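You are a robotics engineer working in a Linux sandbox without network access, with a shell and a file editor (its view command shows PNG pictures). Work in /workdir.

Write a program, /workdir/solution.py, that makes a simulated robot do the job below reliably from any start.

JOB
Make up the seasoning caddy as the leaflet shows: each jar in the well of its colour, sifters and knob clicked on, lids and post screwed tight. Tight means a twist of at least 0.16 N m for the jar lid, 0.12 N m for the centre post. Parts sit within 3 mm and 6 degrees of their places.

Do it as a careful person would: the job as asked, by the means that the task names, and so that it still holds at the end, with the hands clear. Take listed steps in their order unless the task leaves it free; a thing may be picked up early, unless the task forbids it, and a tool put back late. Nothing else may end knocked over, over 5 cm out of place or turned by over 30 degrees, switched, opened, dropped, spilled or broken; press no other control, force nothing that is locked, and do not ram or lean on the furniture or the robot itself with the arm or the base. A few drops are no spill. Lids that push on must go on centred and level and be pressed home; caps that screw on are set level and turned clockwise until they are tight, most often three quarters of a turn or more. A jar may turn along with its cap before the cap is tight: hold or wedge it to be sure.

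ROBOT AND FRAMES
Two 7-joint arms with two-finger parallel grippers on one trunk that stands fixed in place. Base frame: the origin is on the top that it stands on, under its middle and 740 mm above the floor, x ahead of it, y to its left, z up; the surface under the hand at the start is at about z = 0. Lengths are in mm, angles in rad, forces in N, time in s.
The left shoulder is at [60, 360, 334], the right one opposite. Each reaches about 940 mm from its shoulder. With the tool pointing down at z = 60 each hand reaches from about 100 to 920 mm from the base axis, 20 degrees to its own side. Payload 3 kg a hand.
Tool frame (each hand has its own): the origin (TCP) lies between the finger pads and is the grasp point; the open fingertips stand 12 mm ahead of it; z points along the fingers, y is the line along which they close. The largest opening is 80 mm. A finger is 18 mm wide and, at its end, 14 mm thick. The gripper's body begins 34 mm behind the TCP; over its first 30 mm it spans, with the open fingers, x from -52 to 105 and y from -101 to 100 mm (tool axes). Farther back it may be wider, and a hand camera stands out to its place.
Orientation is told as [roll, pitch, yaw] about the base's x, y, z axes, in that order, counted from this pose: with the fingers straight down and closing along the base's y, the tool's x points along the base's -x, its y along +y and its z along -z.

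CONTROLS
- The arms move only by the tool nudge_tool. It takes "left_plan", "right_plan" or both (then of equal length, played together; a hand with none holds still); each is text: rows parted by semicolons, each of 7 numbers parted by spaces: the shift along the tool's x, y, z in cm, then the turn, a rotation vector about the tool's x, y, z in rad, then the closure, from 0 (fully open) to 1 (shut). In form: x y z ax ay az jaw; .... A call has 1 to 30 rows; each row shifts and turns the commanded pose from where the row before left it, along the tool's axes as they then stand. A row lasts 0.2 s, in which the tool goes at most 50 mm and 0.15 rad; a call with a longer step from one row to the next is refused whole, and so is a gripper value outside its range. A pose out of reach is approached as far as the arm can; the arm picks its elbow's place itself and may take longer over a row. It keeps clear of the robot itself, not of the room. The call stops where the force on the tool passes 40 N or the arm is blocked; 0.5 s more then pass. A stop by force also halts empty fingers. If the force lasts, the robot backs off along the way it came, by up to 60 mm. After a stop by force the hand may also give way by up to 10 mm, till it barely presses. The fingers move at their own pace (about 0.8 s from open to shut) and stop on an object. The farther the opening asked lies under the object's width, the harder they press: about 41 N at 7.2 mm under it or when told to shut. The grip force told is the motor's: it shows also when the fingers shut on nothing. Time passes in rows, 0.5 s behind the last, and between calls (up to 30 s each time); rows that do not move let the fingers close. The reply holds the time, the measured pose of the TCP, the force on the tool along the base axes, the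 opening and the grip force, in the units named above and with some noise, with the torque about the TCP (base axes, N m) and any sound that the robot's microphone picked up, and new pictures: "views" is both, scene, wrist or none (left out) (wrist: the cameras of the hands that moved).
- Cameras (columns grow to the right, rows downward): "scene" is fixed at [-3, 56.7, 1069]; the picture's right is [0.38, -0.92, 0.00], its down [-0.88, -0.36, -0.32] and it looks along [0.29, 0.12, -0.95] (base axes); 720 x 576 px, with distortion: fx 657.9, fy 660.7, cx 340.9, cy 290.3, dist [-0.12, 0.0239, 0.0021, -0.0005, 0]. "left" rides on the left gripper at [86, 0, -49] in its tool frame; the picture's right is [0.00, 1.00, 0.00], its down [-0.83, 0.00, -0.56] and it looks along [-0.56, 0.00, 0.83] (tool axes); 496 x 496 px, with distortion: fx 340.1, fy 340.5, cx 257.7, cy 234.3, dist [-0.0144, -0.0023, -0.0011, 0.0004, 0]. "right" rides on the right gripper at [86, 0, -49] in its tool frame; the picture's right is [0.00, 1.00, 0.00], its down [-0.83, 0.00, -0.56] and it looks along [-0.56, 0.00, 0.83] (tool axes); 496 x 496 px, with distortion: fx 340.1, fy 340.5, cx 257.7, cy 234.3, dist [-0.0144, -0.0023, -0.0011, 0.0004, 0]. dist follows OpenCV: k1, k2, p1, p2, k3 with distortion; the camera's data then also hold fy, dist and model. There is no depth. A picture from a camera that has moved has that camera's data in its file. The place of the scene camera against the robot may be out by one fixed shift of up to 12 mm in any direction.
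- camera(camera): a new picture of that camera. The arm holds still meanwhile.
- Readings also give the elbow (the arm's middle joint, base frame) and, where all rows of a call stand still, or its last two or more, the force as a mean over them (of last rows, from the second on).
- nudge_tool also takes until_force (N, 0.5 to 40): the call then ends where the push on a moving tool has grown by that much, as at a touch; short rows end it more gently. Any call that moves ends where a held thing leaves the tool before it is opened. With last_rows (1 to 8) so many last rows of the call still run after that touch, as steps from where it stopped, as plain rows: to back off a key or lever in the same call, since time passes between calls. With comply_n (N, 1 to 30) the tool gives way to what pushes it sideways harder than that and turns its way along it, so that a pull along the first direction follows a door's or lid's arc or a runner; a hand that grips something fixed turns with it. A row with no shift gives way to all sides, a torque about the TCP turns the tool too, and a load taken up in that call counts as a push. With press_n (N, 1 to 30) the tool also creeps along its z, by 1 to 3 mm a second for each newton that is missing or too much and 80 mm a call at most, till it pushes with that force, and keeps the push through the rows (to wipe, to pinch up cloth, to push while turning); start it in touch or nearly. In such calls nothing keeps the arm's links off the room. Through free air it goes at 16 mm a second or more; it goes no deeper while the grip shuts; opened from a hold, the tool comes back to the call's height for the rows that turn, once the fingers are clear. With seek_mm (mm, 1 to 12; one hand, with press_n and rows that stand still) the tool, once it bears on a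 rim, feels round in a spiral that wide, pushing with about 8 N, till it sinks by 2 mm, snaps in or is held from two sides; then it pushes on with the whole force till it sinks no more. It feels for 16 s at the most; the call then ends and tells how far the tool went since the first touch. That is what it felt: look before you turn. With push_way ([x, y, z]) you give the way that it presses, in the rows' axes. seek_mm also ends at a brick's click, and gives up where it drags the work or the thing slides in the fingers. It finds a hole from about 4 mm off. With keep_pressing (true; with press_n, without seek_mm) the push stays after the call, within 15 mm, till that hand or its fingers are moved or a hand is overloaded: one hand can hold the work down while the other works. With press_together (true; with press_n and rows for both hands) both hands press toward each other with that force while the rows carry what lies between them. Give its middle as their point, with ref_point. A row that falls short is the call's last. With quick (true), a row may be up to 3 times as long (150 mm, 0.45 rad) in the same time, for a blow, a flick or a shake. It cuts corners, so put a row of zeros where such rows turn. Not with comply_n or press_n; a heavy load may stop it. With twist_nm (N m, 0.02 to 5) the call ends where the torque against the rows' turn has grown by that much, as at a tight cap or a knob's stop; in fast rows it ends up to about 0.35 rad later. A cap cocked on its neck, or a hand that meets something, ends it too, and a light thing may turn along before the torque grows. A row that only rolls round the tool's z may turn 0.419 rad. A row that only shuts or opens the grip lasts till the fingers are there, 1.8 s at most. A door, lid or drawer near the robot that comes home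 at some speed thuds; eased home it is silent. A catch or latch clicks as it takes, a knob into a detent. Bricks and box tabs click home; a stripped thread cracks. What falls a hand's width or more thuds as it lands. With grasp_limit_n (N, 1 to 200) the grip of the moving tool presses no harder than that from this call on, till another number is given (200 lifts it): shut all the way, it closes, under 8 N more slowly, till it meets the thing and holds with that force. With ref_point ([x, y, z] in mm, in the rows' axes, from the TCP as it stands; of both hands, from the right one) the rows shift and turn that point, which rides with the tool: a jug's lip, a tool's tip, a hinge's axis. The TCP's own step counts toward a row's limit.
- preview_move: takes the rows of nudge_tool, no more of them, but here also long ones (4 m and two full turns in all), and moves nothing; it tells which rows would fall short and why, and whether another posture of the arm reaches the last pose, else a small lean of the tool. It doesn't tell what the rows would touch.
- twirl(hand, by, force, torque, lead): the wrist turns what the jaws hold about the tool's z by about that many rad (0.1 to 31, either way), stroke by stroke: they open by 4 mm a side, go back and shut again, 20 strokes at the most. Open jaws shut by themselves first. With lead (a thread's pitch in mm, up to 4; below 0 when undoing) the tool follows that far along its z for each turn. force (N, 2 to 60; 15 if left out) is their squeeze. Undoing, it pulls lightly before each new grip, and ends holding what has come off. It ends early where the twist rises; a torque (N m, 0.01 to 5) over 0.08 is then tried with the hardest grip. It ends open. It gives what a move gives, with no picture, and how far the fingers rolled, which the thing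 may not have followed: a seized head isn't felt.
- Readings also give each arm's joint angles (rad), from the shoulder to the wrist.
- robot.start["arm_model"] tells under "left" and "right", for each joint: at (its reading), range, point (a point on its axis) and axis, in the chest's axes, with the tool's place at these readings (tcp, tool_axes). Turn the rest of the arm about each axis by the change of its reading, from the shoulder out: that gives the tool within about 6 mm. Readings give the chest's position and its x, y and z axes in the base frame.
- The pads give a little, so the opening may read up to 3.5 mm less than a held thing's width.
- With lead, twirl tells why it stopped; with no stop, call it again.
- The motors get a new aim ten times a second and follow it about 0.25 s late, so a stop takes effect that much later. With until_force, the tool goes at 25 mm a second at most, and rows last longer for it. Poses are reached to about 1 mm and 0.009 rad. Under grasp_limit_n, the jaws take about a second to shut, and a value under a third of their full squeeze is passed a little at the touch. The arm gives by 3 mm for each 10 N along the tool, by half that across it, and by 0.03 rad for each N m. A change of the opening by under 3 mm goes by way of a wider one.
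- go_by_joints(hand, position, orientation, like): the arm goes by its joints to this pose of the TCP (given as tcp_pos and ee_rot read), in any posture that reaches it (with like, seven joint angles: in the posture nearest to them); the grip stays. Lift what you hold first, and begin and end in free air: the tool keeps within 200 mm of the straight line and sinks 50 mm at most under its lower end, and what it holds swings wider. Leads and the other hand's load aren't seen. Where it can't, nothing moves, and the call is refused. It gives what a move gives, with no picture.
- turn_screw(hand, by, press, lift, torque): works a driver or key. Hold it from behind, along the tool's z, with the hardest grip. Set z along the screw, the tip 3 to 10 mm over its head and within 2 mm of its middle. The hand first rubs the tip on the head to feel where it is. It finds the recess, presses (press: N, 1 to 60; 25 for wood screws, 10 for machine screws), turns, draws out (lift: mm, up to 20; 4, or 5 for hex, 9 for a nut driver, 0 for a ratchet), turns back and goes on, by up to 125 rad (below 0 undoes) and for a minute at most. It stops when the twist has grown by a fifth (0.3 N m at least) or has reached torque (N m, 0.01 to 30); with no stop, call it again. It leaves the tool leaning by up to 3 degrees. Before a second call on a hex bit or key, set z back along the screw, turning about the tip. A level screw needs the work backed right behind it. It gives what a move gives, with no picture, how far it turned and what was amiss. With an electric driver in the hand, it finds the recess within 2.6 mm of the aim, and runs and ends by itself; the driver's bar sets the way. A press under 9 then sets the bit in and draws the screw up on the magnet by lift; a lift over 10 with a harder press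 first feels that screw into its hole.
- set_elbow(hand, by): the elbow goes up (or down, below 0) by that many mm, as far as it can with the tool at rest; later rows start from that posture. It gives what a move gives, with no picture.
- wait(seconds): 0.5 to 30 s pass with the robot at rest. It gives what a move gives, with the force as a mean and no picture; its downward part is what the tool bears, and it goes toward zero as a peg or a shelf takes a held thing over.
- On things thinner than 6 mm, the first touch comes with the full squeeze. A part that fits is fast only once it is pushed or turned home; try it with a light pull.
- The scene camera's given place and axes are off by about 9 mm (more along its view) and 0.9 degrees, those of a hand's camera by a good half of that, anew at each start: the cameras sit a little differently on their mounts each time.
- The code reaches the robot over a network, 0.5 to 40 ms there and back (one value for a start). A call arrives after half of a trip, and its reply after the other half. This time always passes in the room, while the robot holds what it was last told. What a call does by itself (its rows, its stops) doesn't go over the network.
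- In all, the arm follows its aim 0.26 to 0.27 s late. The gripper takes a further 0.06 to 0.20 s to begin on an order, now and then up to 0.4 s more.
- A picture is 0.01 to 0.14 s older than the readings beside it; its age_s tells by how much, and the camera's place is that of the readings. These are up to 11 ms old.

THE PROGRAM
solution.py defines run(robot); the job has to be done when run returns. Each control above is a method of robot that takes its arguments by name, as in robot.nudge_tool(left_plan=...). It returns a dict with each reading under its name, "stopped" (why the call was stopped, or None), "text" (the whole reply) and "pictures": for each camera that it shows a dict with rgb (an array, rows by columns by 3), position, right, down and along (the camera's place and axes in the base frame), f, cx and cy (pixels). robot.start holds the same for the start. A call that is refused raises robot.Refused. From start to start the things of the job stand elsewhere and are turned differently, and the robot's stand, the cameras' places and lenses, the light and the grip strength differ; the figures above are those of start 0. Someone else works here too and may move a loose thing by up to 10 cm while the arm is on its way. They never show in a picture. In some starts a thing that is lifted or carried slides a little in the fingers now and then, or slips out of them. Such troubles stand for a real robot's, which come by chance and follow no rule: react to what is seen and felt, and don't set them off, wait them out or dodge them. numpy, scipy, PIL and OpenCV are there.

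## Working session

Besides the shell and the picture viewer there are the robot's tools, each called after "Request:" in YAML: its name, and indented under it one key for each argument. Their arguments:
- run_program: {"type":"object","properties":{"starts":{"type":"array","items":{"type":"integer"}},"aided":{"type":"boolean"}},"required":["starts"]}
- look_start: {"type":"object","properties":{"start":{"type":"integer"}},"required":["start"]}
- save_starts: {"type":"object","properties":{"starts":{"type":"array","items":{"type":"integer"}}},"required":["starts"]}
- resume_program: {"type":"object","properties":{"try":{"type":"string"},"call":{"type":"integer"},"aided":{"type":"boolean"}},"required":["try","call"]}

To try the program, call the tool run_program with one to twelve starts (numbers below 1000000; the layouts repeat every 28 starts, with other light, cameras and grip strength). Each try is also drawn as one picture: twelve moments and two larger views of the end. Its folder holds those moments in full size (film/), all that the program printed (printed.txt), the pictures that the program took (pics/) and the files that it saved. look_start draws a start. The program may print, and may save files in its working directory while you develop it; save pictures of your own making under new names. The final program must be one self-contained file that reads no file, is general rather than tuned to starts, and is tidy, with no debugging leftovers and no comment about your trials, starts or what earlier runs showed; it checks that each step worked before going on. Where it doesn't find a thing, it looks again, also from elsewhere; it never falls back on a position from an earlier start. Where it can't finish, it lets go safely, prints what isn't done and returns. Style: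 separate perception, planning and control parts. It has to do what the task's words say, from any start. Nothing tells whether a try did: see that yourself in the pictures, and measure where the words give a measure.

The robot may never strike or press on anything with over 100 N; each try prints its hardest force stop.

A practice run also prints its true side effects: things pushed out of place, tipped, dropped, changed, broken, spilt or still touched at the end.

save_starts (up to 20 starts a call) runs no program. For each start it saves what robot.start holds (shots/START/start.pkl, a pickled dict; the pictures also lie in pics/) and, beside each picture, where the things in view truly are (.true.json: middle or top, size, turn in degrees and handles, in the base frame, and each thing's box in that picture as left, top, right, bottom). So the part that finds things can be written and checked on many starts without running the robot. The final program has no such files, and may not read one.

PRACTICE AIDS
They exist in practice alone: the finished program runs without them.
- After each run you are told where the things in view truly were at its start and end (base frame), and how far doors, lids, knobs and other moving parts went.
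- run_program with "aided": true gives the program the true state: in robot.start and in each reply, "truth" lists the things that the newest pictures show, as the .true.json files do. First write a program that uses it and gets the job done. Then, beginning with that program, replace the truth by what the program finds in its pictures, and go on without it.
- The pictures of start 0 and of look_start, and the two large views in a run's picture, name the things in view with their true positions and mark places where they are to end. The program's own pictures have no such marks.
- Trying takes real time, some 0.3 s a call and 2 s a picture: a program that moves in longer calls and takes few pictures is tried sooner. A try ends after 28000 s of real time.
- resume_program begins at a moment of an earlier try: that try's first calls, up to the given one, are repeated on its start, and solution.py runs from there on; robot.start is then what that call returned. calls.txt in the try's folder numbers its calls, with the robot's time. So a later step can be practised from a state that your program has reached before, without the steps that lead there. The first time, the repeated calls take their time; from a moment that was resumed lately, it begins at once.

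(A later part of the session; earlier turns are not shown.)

Request:
run_program:
  starts: [212,213,214,215,216,217,218,219,220,221,222,223]

```text
start 212: the program ran to its end; ended at 1222 s after 620 calls; force stops 0; side effects: none; picture: runs/049_start212/film.png
truly, at the start (base frame, mm): caddy base middle [318.0, 312.0, 20.0], turned -91.0 degrees; paprika jar middle [417.0, 756.0, 56.0], turned -89.0 degrees; turmeric jar middle [549.0, 589.0, 48.0], turned -17.0 degrees; oregano jar middle [152.0, 698.0, 48.0], turned -91.0 degrees; garlic jar middle [238.0, 694.0, 56.0], turned -167.0 degrees; pepper jar middle [316.0, 721.0, 56.0], turned -56.0 degrees; sifter middle [278.0, 51.0, 13.0], turned -167.0 degrees; jar lid middle [203.0, -120.0, 19.0], turned 17.0 degrees; sifter middle [140.0, 186.0, 5.0], turned 171.0 degrees; jar lid middle [311.0, -202.0, 11.0], turned -64.0 degrees; sifter middle [510.0, 55.0, 5.0], turned 174.0 degrees; jar lid middle [328.0, -55.0, 19.0], turned 104.0 degrees; sifter middle [402.0, 88.0, 13.0], turned -173.0 degrees; jar lid middle [99.0, 10.0, 11.0], turned 122.0 degrees; sifter middle [174.0, 67.0, 5.0], turned -1.0 degrees; jar lid middle [415.0, -60.0, 19.0], turned 152.0 degrees
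truly, at the end (base frame, mm): caddy base middle [365.0, 317.0, 20.0], turned 102.0 degrees; paprika jar middle [436.0, 333.0, 58.0], turned 9.0 degrees; turmeric jar middle [372.0, 389.0, 58.0], turned 81.0 degrees; oregano jar middle [299.0, 346.0, 58.0], turned -27.0 degrees; garlic jar middle [317.0, 264.0, 58.0], turned 45.0 degrees; pepper jar middle [401.0, 255.0, 58.0], turned 27.0 degrees; jar lid middle [401.0, 255.0, 100.0], turned 33.0 degrees; jar lid middle [299.0, 346.0, 100.0], turned 125.0 degrees; jar lid middle [436.0, 333.0, 100.0], turned 49.0 degrees; jar lid middle [317.0, 264.0, 100.0], turned 24.0 degrees; jar lid middle [372.0, 389.0, 100.0], turned 162.0 degrees; centre post middle [365.0, 317.0, 97.0], turned -31.0 degrees; carrying knob middle [365.0, 317.0, 168.0], turned 132.0 degrees
Setback: the right arm did not arrive: stopped (right hand): the held thing left the tool; the commanded pose is now the measured one
Setback: the knob is not where it was
The caddy is made up.

start 213: the program ran to its end; ended at 1107 s after 595 calls; force stops 0; side effects: none; picture: runs/049_start213/film.png
truly, at the start (base frame, mm): caddy base middle [313.0, 208.0, 20.0], turned -90.0 degrees; paprika jar middle [529.0, 495.0, 48.0], turned 99.0 degrees; garlic jar middle [375.0, 391.0, 56.0], turned 108.0 degrees; pepper jar middle [209.0, 740.0, 48.0], turned 135.0 degrees; sifter middle [282.0, 16.0, 13.0], turned -6.0 degrees; jar lid middle [377.0, -188.0, 19.0], turned -72.0 degrees; sifter middle [416.0, -35.0, 13.0], turned 154.0 degrees; jar lid middle [226.0, -205.0, 19.0], turned -115.0 degrees; sifter middle [134.0, 89.0, 5.0], turned 169.0 degrees; jar lid middle [232.0, -53.0, 19.0], turned -66.0 degrees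; sifter middle [230.0, -295.0, 5.0], turned 167.0 degrees; jar lid middle [76.0, -87.0, 11.0], turned -51.0 degrees; sifter middle [517.0, -47.0, 5.0], turned 170.0 degrees; jar lid middle [457.0, -146.0, 11.0], turned -37.0 degrees; centre post middle [347.0, 515.0, 77.0], turned -4.0 degrees; carrying knob middle [306.0, 579.0, 23.0], turned 173.0 degrees
truly, at the end (base frame, mm): caddy base middle [315.0, 207.0, 20.0], turned -91.0 degrees; paprika jar middle [243.0, 209.0, 58.0], turned -94.0 degrees; turmeric jar middle [291.0, 139.0, 58.0], turned -112.0 degrees; oregano jar middle [372.0, 164.0, 58.0], turned -40.0 degrees; garlic jar middle [374.0, 249.0, 58.0], turned 32.0 degrees; pepper jar middle [294.0, 276.0, 58.0], turned -166.0 degrees; jar lid middle [243.0, 209.0, 100.0], turned -72.0 degrees; jar lid middle [374.0, 249.0, 100.0], turned 166.0 degrees; jar lid middle [372.0, 164.0, 100.0], turned -142.0 degrees; jar lid middle [294.0, 276.0, 100.0], turned -80.0 degrees; jar lid middle [291.0, 139.0, 100.0], turned -74.0 degrees; centre post middle [315.0, 207.0, 97.0], turned -64.0 degrees; carrying knob middle [315.0, 207.0, 168.0], turned 114.0 degrees
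Setback: the green jar is not where it was
The caddy is made up.

start 214: the program ran to its end; ended at 1285 s after 722 calls; force stops 0; side effects: none; picture: runs/049_start214/film.png
truly, at the start (base frame, mm): caddy base middle [335.0, 418.0, 20.0], turned -89.0 degrees; paprika jar middle [490.0, 834.0, 22.0], turned -3.0 degrees; turmeric jar middle [267.0, 962.0, 48.0], turned -145.0 degrees; oregano jar middle [210.0, 888.0, 52.0], turned -45.0 degrees; garlic jar middle [109.0, 646.0, 48.0], turned 62.0 degrees; pepper jar middle [382.0, 588.0, 56.0], turned -99.0 degrees; sifter middle [270.0, 222.0, 13.0], turned 138.0 degrees; jar lid middle [140.0, 219.0, 11.0], turned -105.0 degrees; sifter middle [29.0, 174.0, 5.0], turned 2.0 degrees; jar lid middle [208.0, -102.0, 11.0], turned 159.0 degrees; sifter middle [492.0, 138.0, 5.0], turned 75.0 degrees; jar lid middle [194.0, 31.0, 17.0], turned 85.0 degrees; sifter middle [426.0, 215.0, 10.0], turned 9.0 degrees; jar lid middle [404.0, -38.0, 17.0], turned 130.0 degrees; sifter middle [318.0, 115.0, 13.0], turned -61.0 degrees; jar lid middle [349.0, 41.0, 19.0], turned -21.0 degrees
truly, at the end (base frame, mm): caddy base middle [376.0, 402.0, 20.0], turned -165.0 degrees; paprika jar middle [357.0, 472.0, 58.0], turned -168.0 degrees; turmeric jar middle [304.0, 407.0, 58.0], turned -97.0 degrees; oregano jar middle [349.0, 335.0, 58.0], turned 155.0 degrees; garlic jar middle [431.0, 357.0, 58.0], turned -43.0 degrees; pepper jar middle [436.0, 441.0, 58.0], turned -150.0 degrees; jar lid middle [349.0, 335.0, 100.0], turned -46.0 degrees; jar lid middle [436.0, 441.0, 100.0], turned -135.0 degrees; jar lid middle [304.0, 407.0, 100.0], turned -85.0 degrees; jar lid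 middle [431.0, 357.0, 100.0], turned 23.0 degrees; jar lid middle [357.0, 472.0, 100.0], turned 9.0 degrees; centre post middle [376.0, 402.0, 97.0], turned -75.0 degrees; carrying knob middle [376.0, 402.0, 168.0], turned -92.0 degrees
Setback: there is no way for the left arm
Setback: the red jar is not where it was
Setback: the knob lies otherwise than it seemed from afar
The caddy is made up.

start 215: the program ran to its end; ended at 1363 s after 690 calls; force stops 1, the hardest at 40 N; side effects: none; picture: runs/049_start215/film.png
truly, at the start (base frame, mm): caddy base middle [310.0, 10.0, 20.0], turned -90.0 degrees; paprika jar middle [256.0, 213.0, 56.0], turned 61.0 degrees; turmeric jar middle [111.0, 231.0, 48.0], turned -95.0 degrees; oregano jar middle [475.0, 332.0, 22.0], turned -57.0 degrees; garlic jar middle [241.0, 422.0, 56.0], turned -36.0 degrees; sifter middle [118.0, 53.0, 5.0], turned 106.0 degrees; jar lid middle [345.0, -225.0, 19.0], turned -88.0 degrees; sifter middle [50.0, -211.0, 5.0], turned 174.0 degrees; jar lid middle [405.0, -368.0, 19.0], turned -118.0 degrees; sifter middle [521.0, -217.0, 5.0], turned -115.0 degrees; jar lid middle [118.0, -207.0, 11.0], turned -63.0 degrees; sifter middle [236.0, -181.0, 13.0], turned 86.0 degrees; jar lid middle [422.0, -222.0, 18.0], turned -176.0 degrees; sifter middle [414.0, -500.0, 5.0], turned -98.0 degrees; jar lid middle [277.0, -336.0, 19.0], turned 159.0 degrees; centre post middle [220.0, 297.0, 77.0], turned -150.0 degrees
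truly, at the end (base frame, mm): caddy base middle [310.0, 10.0, 20.0], turned -91.0 degrees; paprika jar middle [238.0, 12.0, 58.0], turned -4.0 degrees; turmeric jar middle [286.0, -58.0, 58.0], turned 158.0 degrees; oregano jar middle [367.0, -33.0, 58.0], turned 140.0 degrees; garlic jar middle [369.0, 51.0, 58.0], turned -148.0 degrees; pepper jar middle [289.0, 79.0, 58.0], turned 103.0 degrees; jar lid middle [286.0, -58.0, 100.0], turned -160.0 degrees; jar lid middle [367.0, -33.0, 100.0], turned -159.0 degrees; sifter middle [289.0, 79.0, 103.0], turned -179.0 degrees; jar lid middle [369.0, 51.0, 100.0], turned 132.0 degrees; jar lid middle [289.0, 79.0, 100.0], turned -61.0 degrees; jar lid middle [238.0, 12.0, 100.0], turned 118.0 degrees; centre post middle [310.0, 10.0, 97.0], turned -134.0 degrees; carrying knob middle [310.0, 10.0, 168.0], turned 114.0 degrees
Setback: the blue jar is not where it was
Setback: the fingers met something on their way to the green jar
Setback: the fingers met something on their way to the green jar
Setback: the green jar lies otherwise than it seemed from afar
Setback: the yellow jar is not where it was
Setback: the right arm met something
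The caddy is made up.

start 216: the program ran to its end; ended at 1148 s after 627 calls; force stops 1, the hardest at 40 N; side effects: none; picture: runs/049_start216/film.png
truly, at the start (base frame, mm): caddy base middle [328.0, -81.0, 20.0], turned -90.0 degrees; paprika jar middle [254.0, 256.0, 56.0], turned -2.0 degrees; turmeric jar middle [414.0, 199.0, 56.0], turned 95.0 degrees; oregano jar middle [143.0, 102.0, 48.0], turned -152.0 degrees; garlic jar middle [150.0, -35.0, 48.0], turned 32.0 degrees; pepper jar middle [253.0, 149.0, 56.0], turned 137.0 degrees; sifter middle [248.0, -508.0, 13.0], turned 69.0 degrees; jar lid middle [149.0, -127.0, 11.0], turned -140.0 degrees; sifter middle [564.0, -333.0, 5.0], turned 82.0 degrees; jar lid middle [430.0, -440.0, 16.0], turned 77.0 degrees; sifter middle [342.0, -456.0, 13.0], turned -85.0 degrees; jar lid middle [327.0, -603.0, 11.0], turned -117.0 degrees; sifter middle [319.0, -384.0, 13.0], turned 154.0 degrees; jar lid middle [210.0, -339.0, 19.0], turned 171.0 degrees; sifter middle [237.0, -257.0, 13.0], turned 15.0 degrees; jar lid middle [244.0, -595.0, 11.0], turned -154.0 degrees
truly, at the end (base frame, mm): caddy base middle [327.0, -81.0, 20.0], turned -91.0 degrees; paprika jar middle [256.0, -80.0, 58.0], turned -94.0 degrees; turmeric jar middle [304.0, -150.0, 58.0], turned 68.0 degrees; oregano jar middle [385.0, -125.0, 58.0], turned 140.0 degrees; garlic jar middle [386.0, -40.0, 58.0], turned 32.0 degrees; pepper jar middle [306.0, -13.0, 58.0], turned 104.0 degrees; sifter middle [256.0, -80.0, 103.0], turned -91.0 degrees; jar lid middle [256.0, -80.0, 100.0], turned 93.0 degrees; sifter middle [306.0, -13.0, 103.0], turned 177.0 degrees; jar lid middle [304.0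, -150.0, 100.0], turned 149.0 degrees; jar lid middle [385.0, -125.0, 100.0], turned -78.0 degrees; jar lid middle [306.0, -13.0, 100.0], turned -163.0 degrees; sifter middle [304.0, -150.0, 103.0], turned -104.0 degrees; jar lid middle [386.0, -40.0, 100.0], turned 175.0 degrees; centre post middle [327.0, -81.0, 97.0], turned -71.0 degrees; carrying knob middle [327.0, -81.0, 168.0], turned 108.0 degrees
Setback: the sifter is not where it was
Setback: the lid is not where it was
Setback: the knob is not where it was
The caddy is made up.

start 217: the program ran to its end; ended at 1535 s after 846 calls; force stops 0; side effects: none; picture: runs/049_start217/film.png
truly, at the start (base frame, mm): caddy base middle [310.0, 510.0, 20.0], turned -90.0 degrees; paprika jar middle [72.0, 521.0, 48.0], turned 69.0 degrees; turmeric jar middle [240.0, 933.0, 56.0], turned 121.0 degrees; oregano jar middle [139.0, 796.0, 48.0], turned 131.0 degrees; garlic jar middle [290.0, 854.0, 56.0], turned 87.0 degrees; pepper jar middle [398.0, 842.0, 56.0], turned -155.0 degrees; sifter middle [430.0, 288.0, 9.0], turned -155.0 degrees; jar lid middle [155.0, 249.0, 11.0], turned -152.0 degrees; sifter middle [373.0, 45.0, 9.0], turned -154.0 degrees; jar lid middle [267.0, 169.0, 19.0], turned 163.0 degrees; sifter middle [148.0, 544.0, 5.0], turned 153.0 degrees; jar lid middle [150.0, -27.0, 11.0], turned -12.0 degrees; sifter middle [260.0, -2.0, 5.0], turned 18.0 degrees; jar lid middle [244.0, 248.0, 19.0], turned 111.0 degrees; sifter middle [142.0, 172.0, 5.0], turned -144.0 degrees; jar lid middle [355.0, 137.0, 19.0], turned -106.0 degrees
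truly, at the end (base frame, mm): caddy base middle [340.0, 508.0, 20.0], turned -68.0 degrees; paprika jar middle [273.0, 480.0, 58.0], turned 109.0 degrees; turmeric jar middle [345.0, 436.0, 58.0], turned 91.0 degrees; oregano jar middle [410.0, 491.0, 58.0], turned 73.0 degrees; garlic jar middle [378.0, 569.0, 58.0], turned 55.0 degrees; pepper jar middle [293.0, 563.0, 58.0], turned 37.0 degrees; jar lid middle [273.0, 480.0, 100.0], turned -178.0 degrees; jar lid middle [293.0, 563.0, 100.0], turned 148.0 degrees; jar lid middle [410.0, 491.0, 100.0], turned -161.0 degrees; jar lid middle [378.0, 569.0, 100.0], turned 157.0 degrees; jar lid middle [345.0, 436.0, 100.0], turned 98.0 degrees; centre post middle [340.0, 508.0, 97.0], turned -142.0 degrees; carrying knob middle [340.0, 508.0, 168.0], turned -158.0 degrees
Setback: the left arm did not arrive: stopped (left hand): the held thing left the tool; the commanded pose is now the measured one
Setback: the red jar is not where it was
Setback: the sifter is not where it was
Setback: the sifter lies otherwise than it seemed from afar
Setback: the sifter is not where it was
Setback: the sifter lies otherwise than it seemed from afar
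Setback: the post is not where it was
Setback: the fingers met something on their way to the post
Setback: the fingers met something on their way to the post
Setback: the fingers met something on their way to the post
Setback: the fingers met something on their way to the post
Setback: the fingers met something on their way to the post
Setback: the fingers met something on their way to the post
Setback: the fingers met something on their way to the post
Setback: the fingers met something on their way to the post
Setback: the fingers met something on their way to the post
Setback: the fingers met something on their way to the post
Setback: the knob is not where it was
Setback: the knob lies otherwise than it seemed from afar
Setback: the knob lies otherwise than it seemed from afar
Setback: the knob is not where it was
The caddy is made up.

start 218: the program ran to its end; ended at 1170 s after 621 calls; force stops 0; side effects: none; picture: runs/049_start218/film.png
truly, at the start (base frame, mm): caddy base middle [284.0, 412.0, 20.0], turned 91.0 degrees; paprika jar middle [133.0, 703.0, 48.0], turned -43.0 degrees; turmeric jar middle [85.0, 565.0, 48.0], turned -64.0 degrees; oregano jar middle [340.0, 667.0, 56.0], turned 157.0 degrees; garlic jar middle [290.0, 758.0, 56.0], turned -123.0 degrees; pepper jar middle [371.0, 767.0, 56.0], turned 115.0 degrees; sifter middle [212.0, 248.0, 13.0], turned -119.0 degrees; jar lid middle [94.0, 55.0, 11.0], turned 16.0 degrees; sifter middle [478.0, 10.0, 5.0], turned 76.0 degrees; jar lid middle [94.0, 166.0, 11.0], turned 40.0 degrees; sifter middle [405.0, 235.0, 13.0], turned 41.0 degrees; jar lid middle [376.0, 96.0, 19.0], turned -59.0 degrees; sifter middle [253.0, 87.0, 13.0], turned -15.0 degrees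; jar lid middle [293.0, -92.0, 11.0], turned 101.0 degrees; sifter middle [232.0, 7.0, 13.0], turned -118.0 degrees; jar lid middle [242.0, 159.0, 19.0], turned 0.0 degrees
truly, at the end (base frame, mm): caddy base middle [354.0, 426.0, 20.0], turned -90.0 degrees; paprika jar middle [282.0, 426.0, 58.0], turned 87.0 degrees; turmeric jar middle [332.0, 358.0, 58.0], turned 69.0 degrees; oregano jar middle [412.0, 384.0, 58.0], turned 51.0 degrees; garlic jar middle [412.0, 469.0, 58.0], turned -57.0 degrees; pepper jar middle [332.0, 495.0, 58.0], turned -75.0 degrees; jar lid middle [412.0, 384.0, 100.0], turned -44.0 degrees; jar lid middle [412.0, 469.0, 100.0], turned -51.0 degrees; jar lid middle [282.0, 426.0, 100.0], turned 133.0 degrees; jar lid middle [332.0, 358.0, 100.0], turned -145.0 degrees; jar lid middle [332.0, 495.0, 100.0], turned -22.0 degrees; centre post middle [354.0, 426.0, 97.0], turned 67.0 degrees; carrying knob middle [354.0, 426.0, 168.0], turned 162.0 degrees
Setback: the green jar slipped out of the fingers
The caddy is made up.

start 219: the program ran to its end; ended at 1084 s after 606 calls; force stops 0; side effects: none; picture: runs/049_start219/film.png
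truly, at the start (base frame, mm): caddy base middle [310.0, 210.0, 20.0], turned -90.0 degrees; paprika jar middle [126.0, 200.0, 48.0], turned -158.0 degrees; turmeric jar middle [238.0, 518.0, 56.0], turned -177.0 degrees; garlic jar middle [407.0, 663.0, 56.0], turned -14.0 degrees; pepper jar middle [287.0, 392.0, 56.0], turned -168.0 degrees; sifter middle [63.0, -84.0, 5.0], turned -171.0 degrees; jar lid middle [401.0, -116.0, 19.0], turned -1.0 degrees; sifter middle [297.0, 54.0, 13.0], turned -54.0 degrees; jar lid middle [262.0, -139.0, 19.0], turned 135.0 degrees; sifter middle [293.0, -56.0, 13.0], turned -139.0 degrees; jar lid middle [98.0, -217.0, 11.0], turned 144.0 degrees; sifter middle [423.0, 28.0, 11.0], turned -49.0 degrees; jar lid middle [126.0, 1.0, 11.0], turned 79.0 degrees; sifter middle [428.0, -283.0, 5.0], turned 138.0 degrees; jar lid middle [219.0, -14.0, 19.0], turned -91.0 degrees; centre post middle [389.0, 430.0, 77.0], turned 162.0 degrees
truly, at the end (base frame, mm): caddy base middle [310.0, 210.0, 20.0], turned -90.0 degrees; paprika jar middle [238.0, 210.0, 58.0], turned 176.0 degrees; turmeric jar middle [287.0, 141.0, 58.0], turned 68.0 degrees; oregano jar middle [368.0, 167.0, 58.0], turned -130.0 degrees; garlic jar middle [369.0, 252.0, 58.0], turned -58.0 degrees; pepper jar middle [289.0, 278.0, 58.0], turned -165.0 degrees; jar lid middle [238.0, 210.0, 100.0], turned -54.0 degrees; jar lid middle [368.0, 167.0, 100.0], turned 45.0 degrees; jar lid middle [289.0, 278.0, 100.0], turned 132.0 degrees; jar lid middle [369.0, 252.0, 100.0], turned -74.0 degrees; jar lid middle [287.0, 141.0, 100.0], turned 165.0 degrees; centre post middle [310.0, 210.0, 97.0], turned 76.0 degrees; carrying knob middle [310.0, 210.0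, 168.0], turned 11.0 degrees
Setback: the sifter lies otherwise than it seemed from afar
Setback: the sifter is not where it was
The caddy is made up.

start 220: the program ran to its end; ended at 1295 s after 703 calls; force stops 0; side effects: none; picture: runs/049_start220/film.png
truly, at the start (base frame, mm): caddy base middle [310.0, 210.0, 20.0], turned -90.0 degrees; paprika jar middle [126.0, 497.0, 22.0], turned 154.0 degrees; turmeric jar middle [177.0, 555.0, 52.0], turned -48.0 degrees; oregano jar middle [393.0, 653.0, 56.0], turned -159.0 degrees; garlic jar middle [413.0, 434.0, 56.0], turned 4.0 degrees; pepper jar middle [333.0, 437.0, 56.0], turned 10.0 degrees; sifter middle [241.0, -119.0, 13.0], turned 20.0 degrees; jar lid middle [385.0, -189.0, 19.0], turned 92.0 degrees; sifter middle [154.0, 65.0, 5.0], turned -106.0 degrees; jar lid middle [194.0, -287.0, 11.0], turned 16.0 degrees; sifter middle [114.0, 142.0, 5.0], turned 8.0 degrees; jar lid middle [353.0, -115.0, 19.0], turned -25.0 degrees; sifter middle [427.0, -51.0, 10.0], turned -2.0 degrees; jar lid middle [132.0, -26.0, 11.0], turned -63.0 degrees; sifter middle [281.0, 10.0, 13.0], turned -46.0 degrees; jar lid middle [277.0, -298.0, 11.0], turned -81.0 degrees
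truly, at the end (base frame, mm): caddy base middle [310.0, 210.0, 20.0], turned -91.0 degrees; paprika jar middle [238.0, 211.0, 58.0], turned 86.0 degrees; turmeric jar middle [286.0, 142.0, 58.0], turned -112.0 degrees; oregano jar middle [367.0, 167.0, 58.0], turned 50.0 degrees; garlic jar middle [369.0, 251.0, 58.0], turned -58.0 degrees; pepper jar middle [289.0, 279.0, 58.0], turned 14.0 degrees; jar lid middle [286.0, 142.0, 100.0], turned 43.0 degrees; jar lid middle [289.0, 279.0, 100.0], turned -7.0 degrees; jar lid middle [367.0, 167.0, 100.0], turned -72.0 degrees; jar lid middle [238.0, 211.0, 100.0], turned 162.0 degrees; jar lid middle [369.0, 251.0, 100.0], turned 64.0 degrees; centre post middle [310.0, 210.0, 97.0], turned -28.0 degrees; carrying knob middle [310.0, 210.0, 168.0], turned 149.0 degrees
Setback: the left arm did not arrive: stopped (left hand): the held thing left the tool; the commanded pose is now the measured one
Setback: the post is not where it was
Setback: the post is not where it was
The caddy is made up.

start 221: the program ran to its end; ended at 1176 s after 648 calls; force stops 0; side effects: none; picture: runs/049_start221/film.png
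truly, at the start (base frame, mm): caddy base middle [275.0, 206.0, 20.0], turned -86.0 degrees; paprika jar middle [367.0, 601.0, 56.0], turned -82.0 degrees; turmeric jar middle [395.0, 526.0, 56.0], turned -58.0 degrees; oregano jar middle [276.0, 425.0, 56.0], turned 13.0 degrees; garlic jar middle [419.0, 370.0, 56.0], turned -116.0 degrees; pepper jar middle [215.0, 638.0, 56.0], turned 124.0 degrees; sifter middle [235.0, 35.0, 13.0], turned -90.0 degrees; jar lid middle [345.0, -83.0, 19.0], turned 88.0 degrees; sifter middle [310.0, 35.0, 13.0], turned -90.0 degrees; jar lid middle [147.0, -21.0, 11.0], turned -58.0 degrees; sifter middle [397.0, -10.0, 13.0], turned -176.0 degrees; jar lid middle [422.0, -104.0, 18.0], turned -171.0 degrees; sifter middle [360.0, -290.0, 5.0], turned 160.0 degrees; jar lid middle [288.0, -196.0, 19.0], turned 124.0 degrees; sifter middle [289.0, -301.0, 5.0], turned 111.0 degrees; jar lid middle [81.0, -211.0, 11.0], turned 105.0 degrees
truly, at the end (base frame, mm): caddy base middle [298.0, 198.0, 20.0], turned 162.0 degrees; paprika jar middle [320.0, 267.0, 58.0], turned 159.0 degrees; turmeric jar middle [239.0, 240.0, 58.0], turned 51.0 degrees; oregano jar middle [240.0, 155.0, 58.0], turned -147.0 degrees; garlic jar middle [320.0, 129.0, 58.0], turned 108.0 degrees; pepper jar middle [370.0, 198.0, 58.0], turned 177.0 degrees; jar lid middle [320.0, 129.0, 100.0], turned -36.0 degrees; jar lid middle [239.0, 240.0, 100.0], turned 55.0 degrees; jar lid middle [320.0, 267.0, 100.0], turned 65.0 degrees; jar lid middle [240.0, 155.0, 100.0], turned 25.0 degrees; jar lid middle [370.0, 198.0, 100.0], turned 93.0 degrees; centre post middle [298.0, 198.0, 97.0], turned 155.0 degrees; carrying knob middle [298.0, 198.0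, 168.0], turned -150.0 degrees
Setback: the purple jar is not where it was
The caddy is made up.

start 222: the program ran to its end; ended at 1187 s after 623 calls; force stops 0; side effects: none; picture: runs/049_start222/film.png
truly, at the start (base frame, mm): caddy base middle [310.0, 110.0, 20.0], turned -90.0 degrees; paprika jar middle [466.0, 587.0, 22.0], turned 120.0 degrees; turmeric jar middle [258.0, 515.0, 56.0], turned -118.0 degrees; garlic jar middle [368.0, 338.0, 56.0], turned 174.0 degrees; pepper jar middle [391.0, 629.0, 48.0], turned -119.0 degrees; sifter middle [93.0, 84.0, 5.0], turned -140.0 degrees; jar lid middle [236.0, -215.0, 19.0], turned 166.0 degrees; sifter middle [352.0, -246.0, 13.0], turned -58.0 degrees; jar lid middle [293.0, -396.0, 11.0], turned 60.0 degrees; sifter middle [401.0, -179.0, 13.0], turned -96.0 degrees; jar lid middle [116.0, -203.0, 11.0], turned 23.0 degrees; sifter middle [321.0, -145.0, 13.0], turned 79.0 degrees; jar lid middle [207.0, -136.0, 19.0], turned 60.0 degrees; sifter middle [108.0, -10.0, 5.0], turned 34.0 degrees; jar lid middle [385.0, -351.0, 17.0], turned -68.0 degrees; centre post middle [306.0, 305.0, 77.0], turned 122.0 degrees
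truly, at the end (base frame, mm): caddy base middle [309.0, 110.0, 20.0], turned -90.0 degrees; paprika jar middle [238.0, 110.0, 58.0], turned 177.0 degrees; turmeric jar middle [287.0, 41.0, 58.0], turned 158.0 degrees; oregano jar middle [367.0, 67.0, 58.0], turned 51.0 degrees; garlic jar middle [368.0, 152.0, 58.0], turned 122.0 degrees; pepper jar middle [288.0, 178.0, 58.0], turned -76.0 degrees; jar lid middle [368.0, 152.0, 100.0], turned 160.0 degrees; jar lid middle [287.0, 41.0, 100.0], turned -30.0 degrees; jar lid middle [238.0, 110.0, 100.0], turned -104.0 degrees; jar lid middle [367.0, 67.0, 100.0], turned -2.0 degrees; jar lid middle [288.0, 178.0, 100.0], turned -10.0 degrees; centre post middle [309.0, 110.0, 97.0], turned 65.0 degrees; carrying knob middle [309.0, 110.0, 168.0], turned -144.0 degrees
Setback: the lid lies otherwise than it seemed from afar
Setback: the knob is not where it was
Setback: the knob is not where it was
The caddy is made up.

start 223: the program ran to its end; ended at 1171 s after 643 calls; force stops 0; side effects: none; picture: runs/049_start223/film.png
truly, at the start (base frame, mm): caddy base middle [338.0, 204.0, 20.0], turned -89.0 degrees; paprika jar middle [259.0, 528.0, 56.0], turned 137.0 degrees; turmeric jar middle [255.0, 390.0, 56.0], turned 179.0 degrees; oregano jar middle [463.0, 488.0, 22.0], turned -9.0 degrees; garlic jar middle [143.0, 630.0, 22.0], turned -67.0 degrees; pepper jar middle [259.0, 748.0, 48.0], turned -124.0 degrees; sifter middle [372.0, -192.0, 13.0], turned 160.0 degrees; jar lid middle [120.0, 161.0, 11.0], turned 160.0 degrees; sifter middle [140.0, 20.0, 5.0], turned -18.0 degrees; jar lid middle [323.0, -285.0, 11.0], turned -63.0 degrees; sifter middle [205.0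, -138.0, 13.0], turned -24.0 degrees; jar lid middle [546.0, -48.0, 11.0], turned -77.0 degrees; sifter middle [220.0, -42.0, 13.0], turned -118.0 degrees; jar lid middle [276.0, -206.0, 19.0], turned -155.0 degrees; sifter middle [334.0, 12.0, 13.0], turned 39.0 degrees; jar lid middle [201.0, -297.0, 11.0], turned -91.0 degrees
truly, at the end (base frame, mm): caddy base middle [338.0, 204.0, 20.0], turned -90.0 degrees; paprika jar middle [266.0, 204.0, 58.0], turned 87.0 degrees; turmeric jar middle [316.0, 136.0, 58.0], turned 159.0 degrees; oregano jar middle [396.0, 162.0, 58.0], turned -39.0 degrees; garlic jar middle [396.0, 247.0, 58.0], turned 123.0 degrees; pepper jar middle [316.0, 272.0, 58.0], turned 15.0 degrees; jar lid middle [266.0, 204.0, 100.0], turned 62.0 degrees; jar lid middle [316.0, 136.0, 100.0], turned -106.0 degrees; jar lid middle [396.0, 162.0, 100.0], turned -133.0 degrees; jar lid middle [396.0, 247.0, 100.0], turned 133.0 degrees; jar lid middle [316.0, 272.0, 100.0], turned 62.0 degrees; centre post middle [338.0, 204.0, 97.0], turned -28.0 degrees; carrying knob middle [338.0, 204.0, 168.0], turned -149.0 degrees
Setback: there is no way for the left arm
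Setback: the knob is not where it was
The caddy is made up.
```

```bash
cd /workdir && cmp solution.py final_049.py && echo same && wc -l solution.py src/*.py && ls runs | tail -15 && python -m dev.tidy | tail
```

```text
same
  2834 solution.py
   147 src/s0_head.py
   235 src/s1_shapes.py
   205 src/s2a_view.py
   133 src/s2b_colour.py
   112 src/s2c_table.py
   156 src/s2d_parts.py
   236 src/s2e_scene.py
   357 src/s3_arm.py
    28 src/s4a_look.py
   429 src/s4b_plan.py
   140 src/s5_rig.py
   541 src/s6_skills.py
   115 src/s7_job.py
  5668 total
047_start210
047_start211
048_start200
049_start212
049_start213
049_start214
049_start215
049_start216
049_start217
049_start218
049_start219
049_start220
049_start221
049_start222
049_start223
blank runs []
long [] trailing []
unused ['__str__']
io ['                print(f"Setback: {setback}")', '                print(f"While withdrawing: {trouble}")', '        print("Not fitted: " + ", ".join(undone) if undone else "The caddy is made up.")', '        print(f"Stopped: {trouble}")']
```

```bash
cd /workdir && for s in 215 216 217; do echo "== $s"; ls runs/049_start$s; cat runs/049_start$s/printed.txt; wc -l runs/049_start$s/calls.txt; done
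```

```text
== 215
calls.txt
film
film.png
pics
printed.txt
solution.py
Setback: the blue jar is not where it was
Setback: the fingers met something on their way to the green jar
Setback: the fingers met something on their way to the green jar
Setback: the green jar lies otherwise than it seemed from afar
Setback: the yellow jar is not where it was
Setback: the right arm met something
The caddy is made up.
690 runs/049_start215/calls.txt
== 216
calls.txt
film
film.png
pics
printed.txt
solution.py
Setback: the sifter is not where it was
Setback: the lid is not where it was
Setback: the knob is not where it was
The caddy is made up.
626 runs/049_start216/calls.txt
== 217
calls.txt
film
film.png
pics
printed.txt
solution.py
Setback: the left arm did not arrive: stopped (left hand): the held thing left the tool; the commanded pose is now the measured one
Setback: the red jar is not where it was
Setback: the sifter is not where it was
Setback: the sifter lies otherwise than it seemed from afar
Setback: the sifter is not where it was
Setback: the sifter lies otherwise than it seemed from afar
Setback: the post is not where it was
Setback: the fingers met something on their way to the post
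Setback: the fingers met something on their way to the post
Setback: the fingers met something on their way to the post
Setback: the fingers met something on their way to the post
Setback: the fingers met something on their way to the post
Setback: the fingers met something on their way to the post
Setback: the fingers met something on their way to the post
Setback: the fingers met something on their way to the post
Setback: the fingers met something on their way to the post
Setback: the fingers met something on their way to the post
Setback: the knob is not where it was
Setback: the knob lies otherwise than it seemed from afar
Setback: the knob lies otherwise than it seemed from afar
Setback: the knob is not where it was
The caddy is made up.
846 runs/049_start217/calls.txt
```

```bash
cd /workdir && head -5 runs/049_start215/calls.txt | cut -c1-400; for s in 215 216 217; do echo "== $s"; grep -n -i "stop" runs/049_start$s/calls.txt | cut -c1-260 | head -60; done; cat dev/some.py
```

```text
1 1.5 s go_by_joints
2 3.6 s go_by_joints
3 3.7 s camera
4 5.8 s go_by_joints
5 7.8 s go_by_joints
== 215
== 216
== 217
import sys,glob,cv2,numpy as np,os
f=sys.argv[1];a=int(sys.argv[2]);b=int(sys.argv[3])
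ps=sorted(glob.glob(f'/workdir/runs/{f}/pics/*.png'),key=lambda p:int(os.path.basename(p).split('_')[0]))
ps=[p for p in ps if 'scene' not in p];print(len(ps));ps=ps[a:b]
ims=[]
for p in ps:
    im=cv2.resize(cv2.imread(p),(190,190),interpolation=cv2.INTER_AREA);cv2.putText(im,os.path.basename(p)[:5],(4,14),0,0.45,(0,255,255),1);ims.append(im)
while len(ims)%8: ims.append(np.zeros_like(ims[0]))
cv2.imwrite('/workdir/'+sys.argv[4],np.vstack([np.hstack(ims[i:i+8]) for i in range(0,len(ims),8)]))
```

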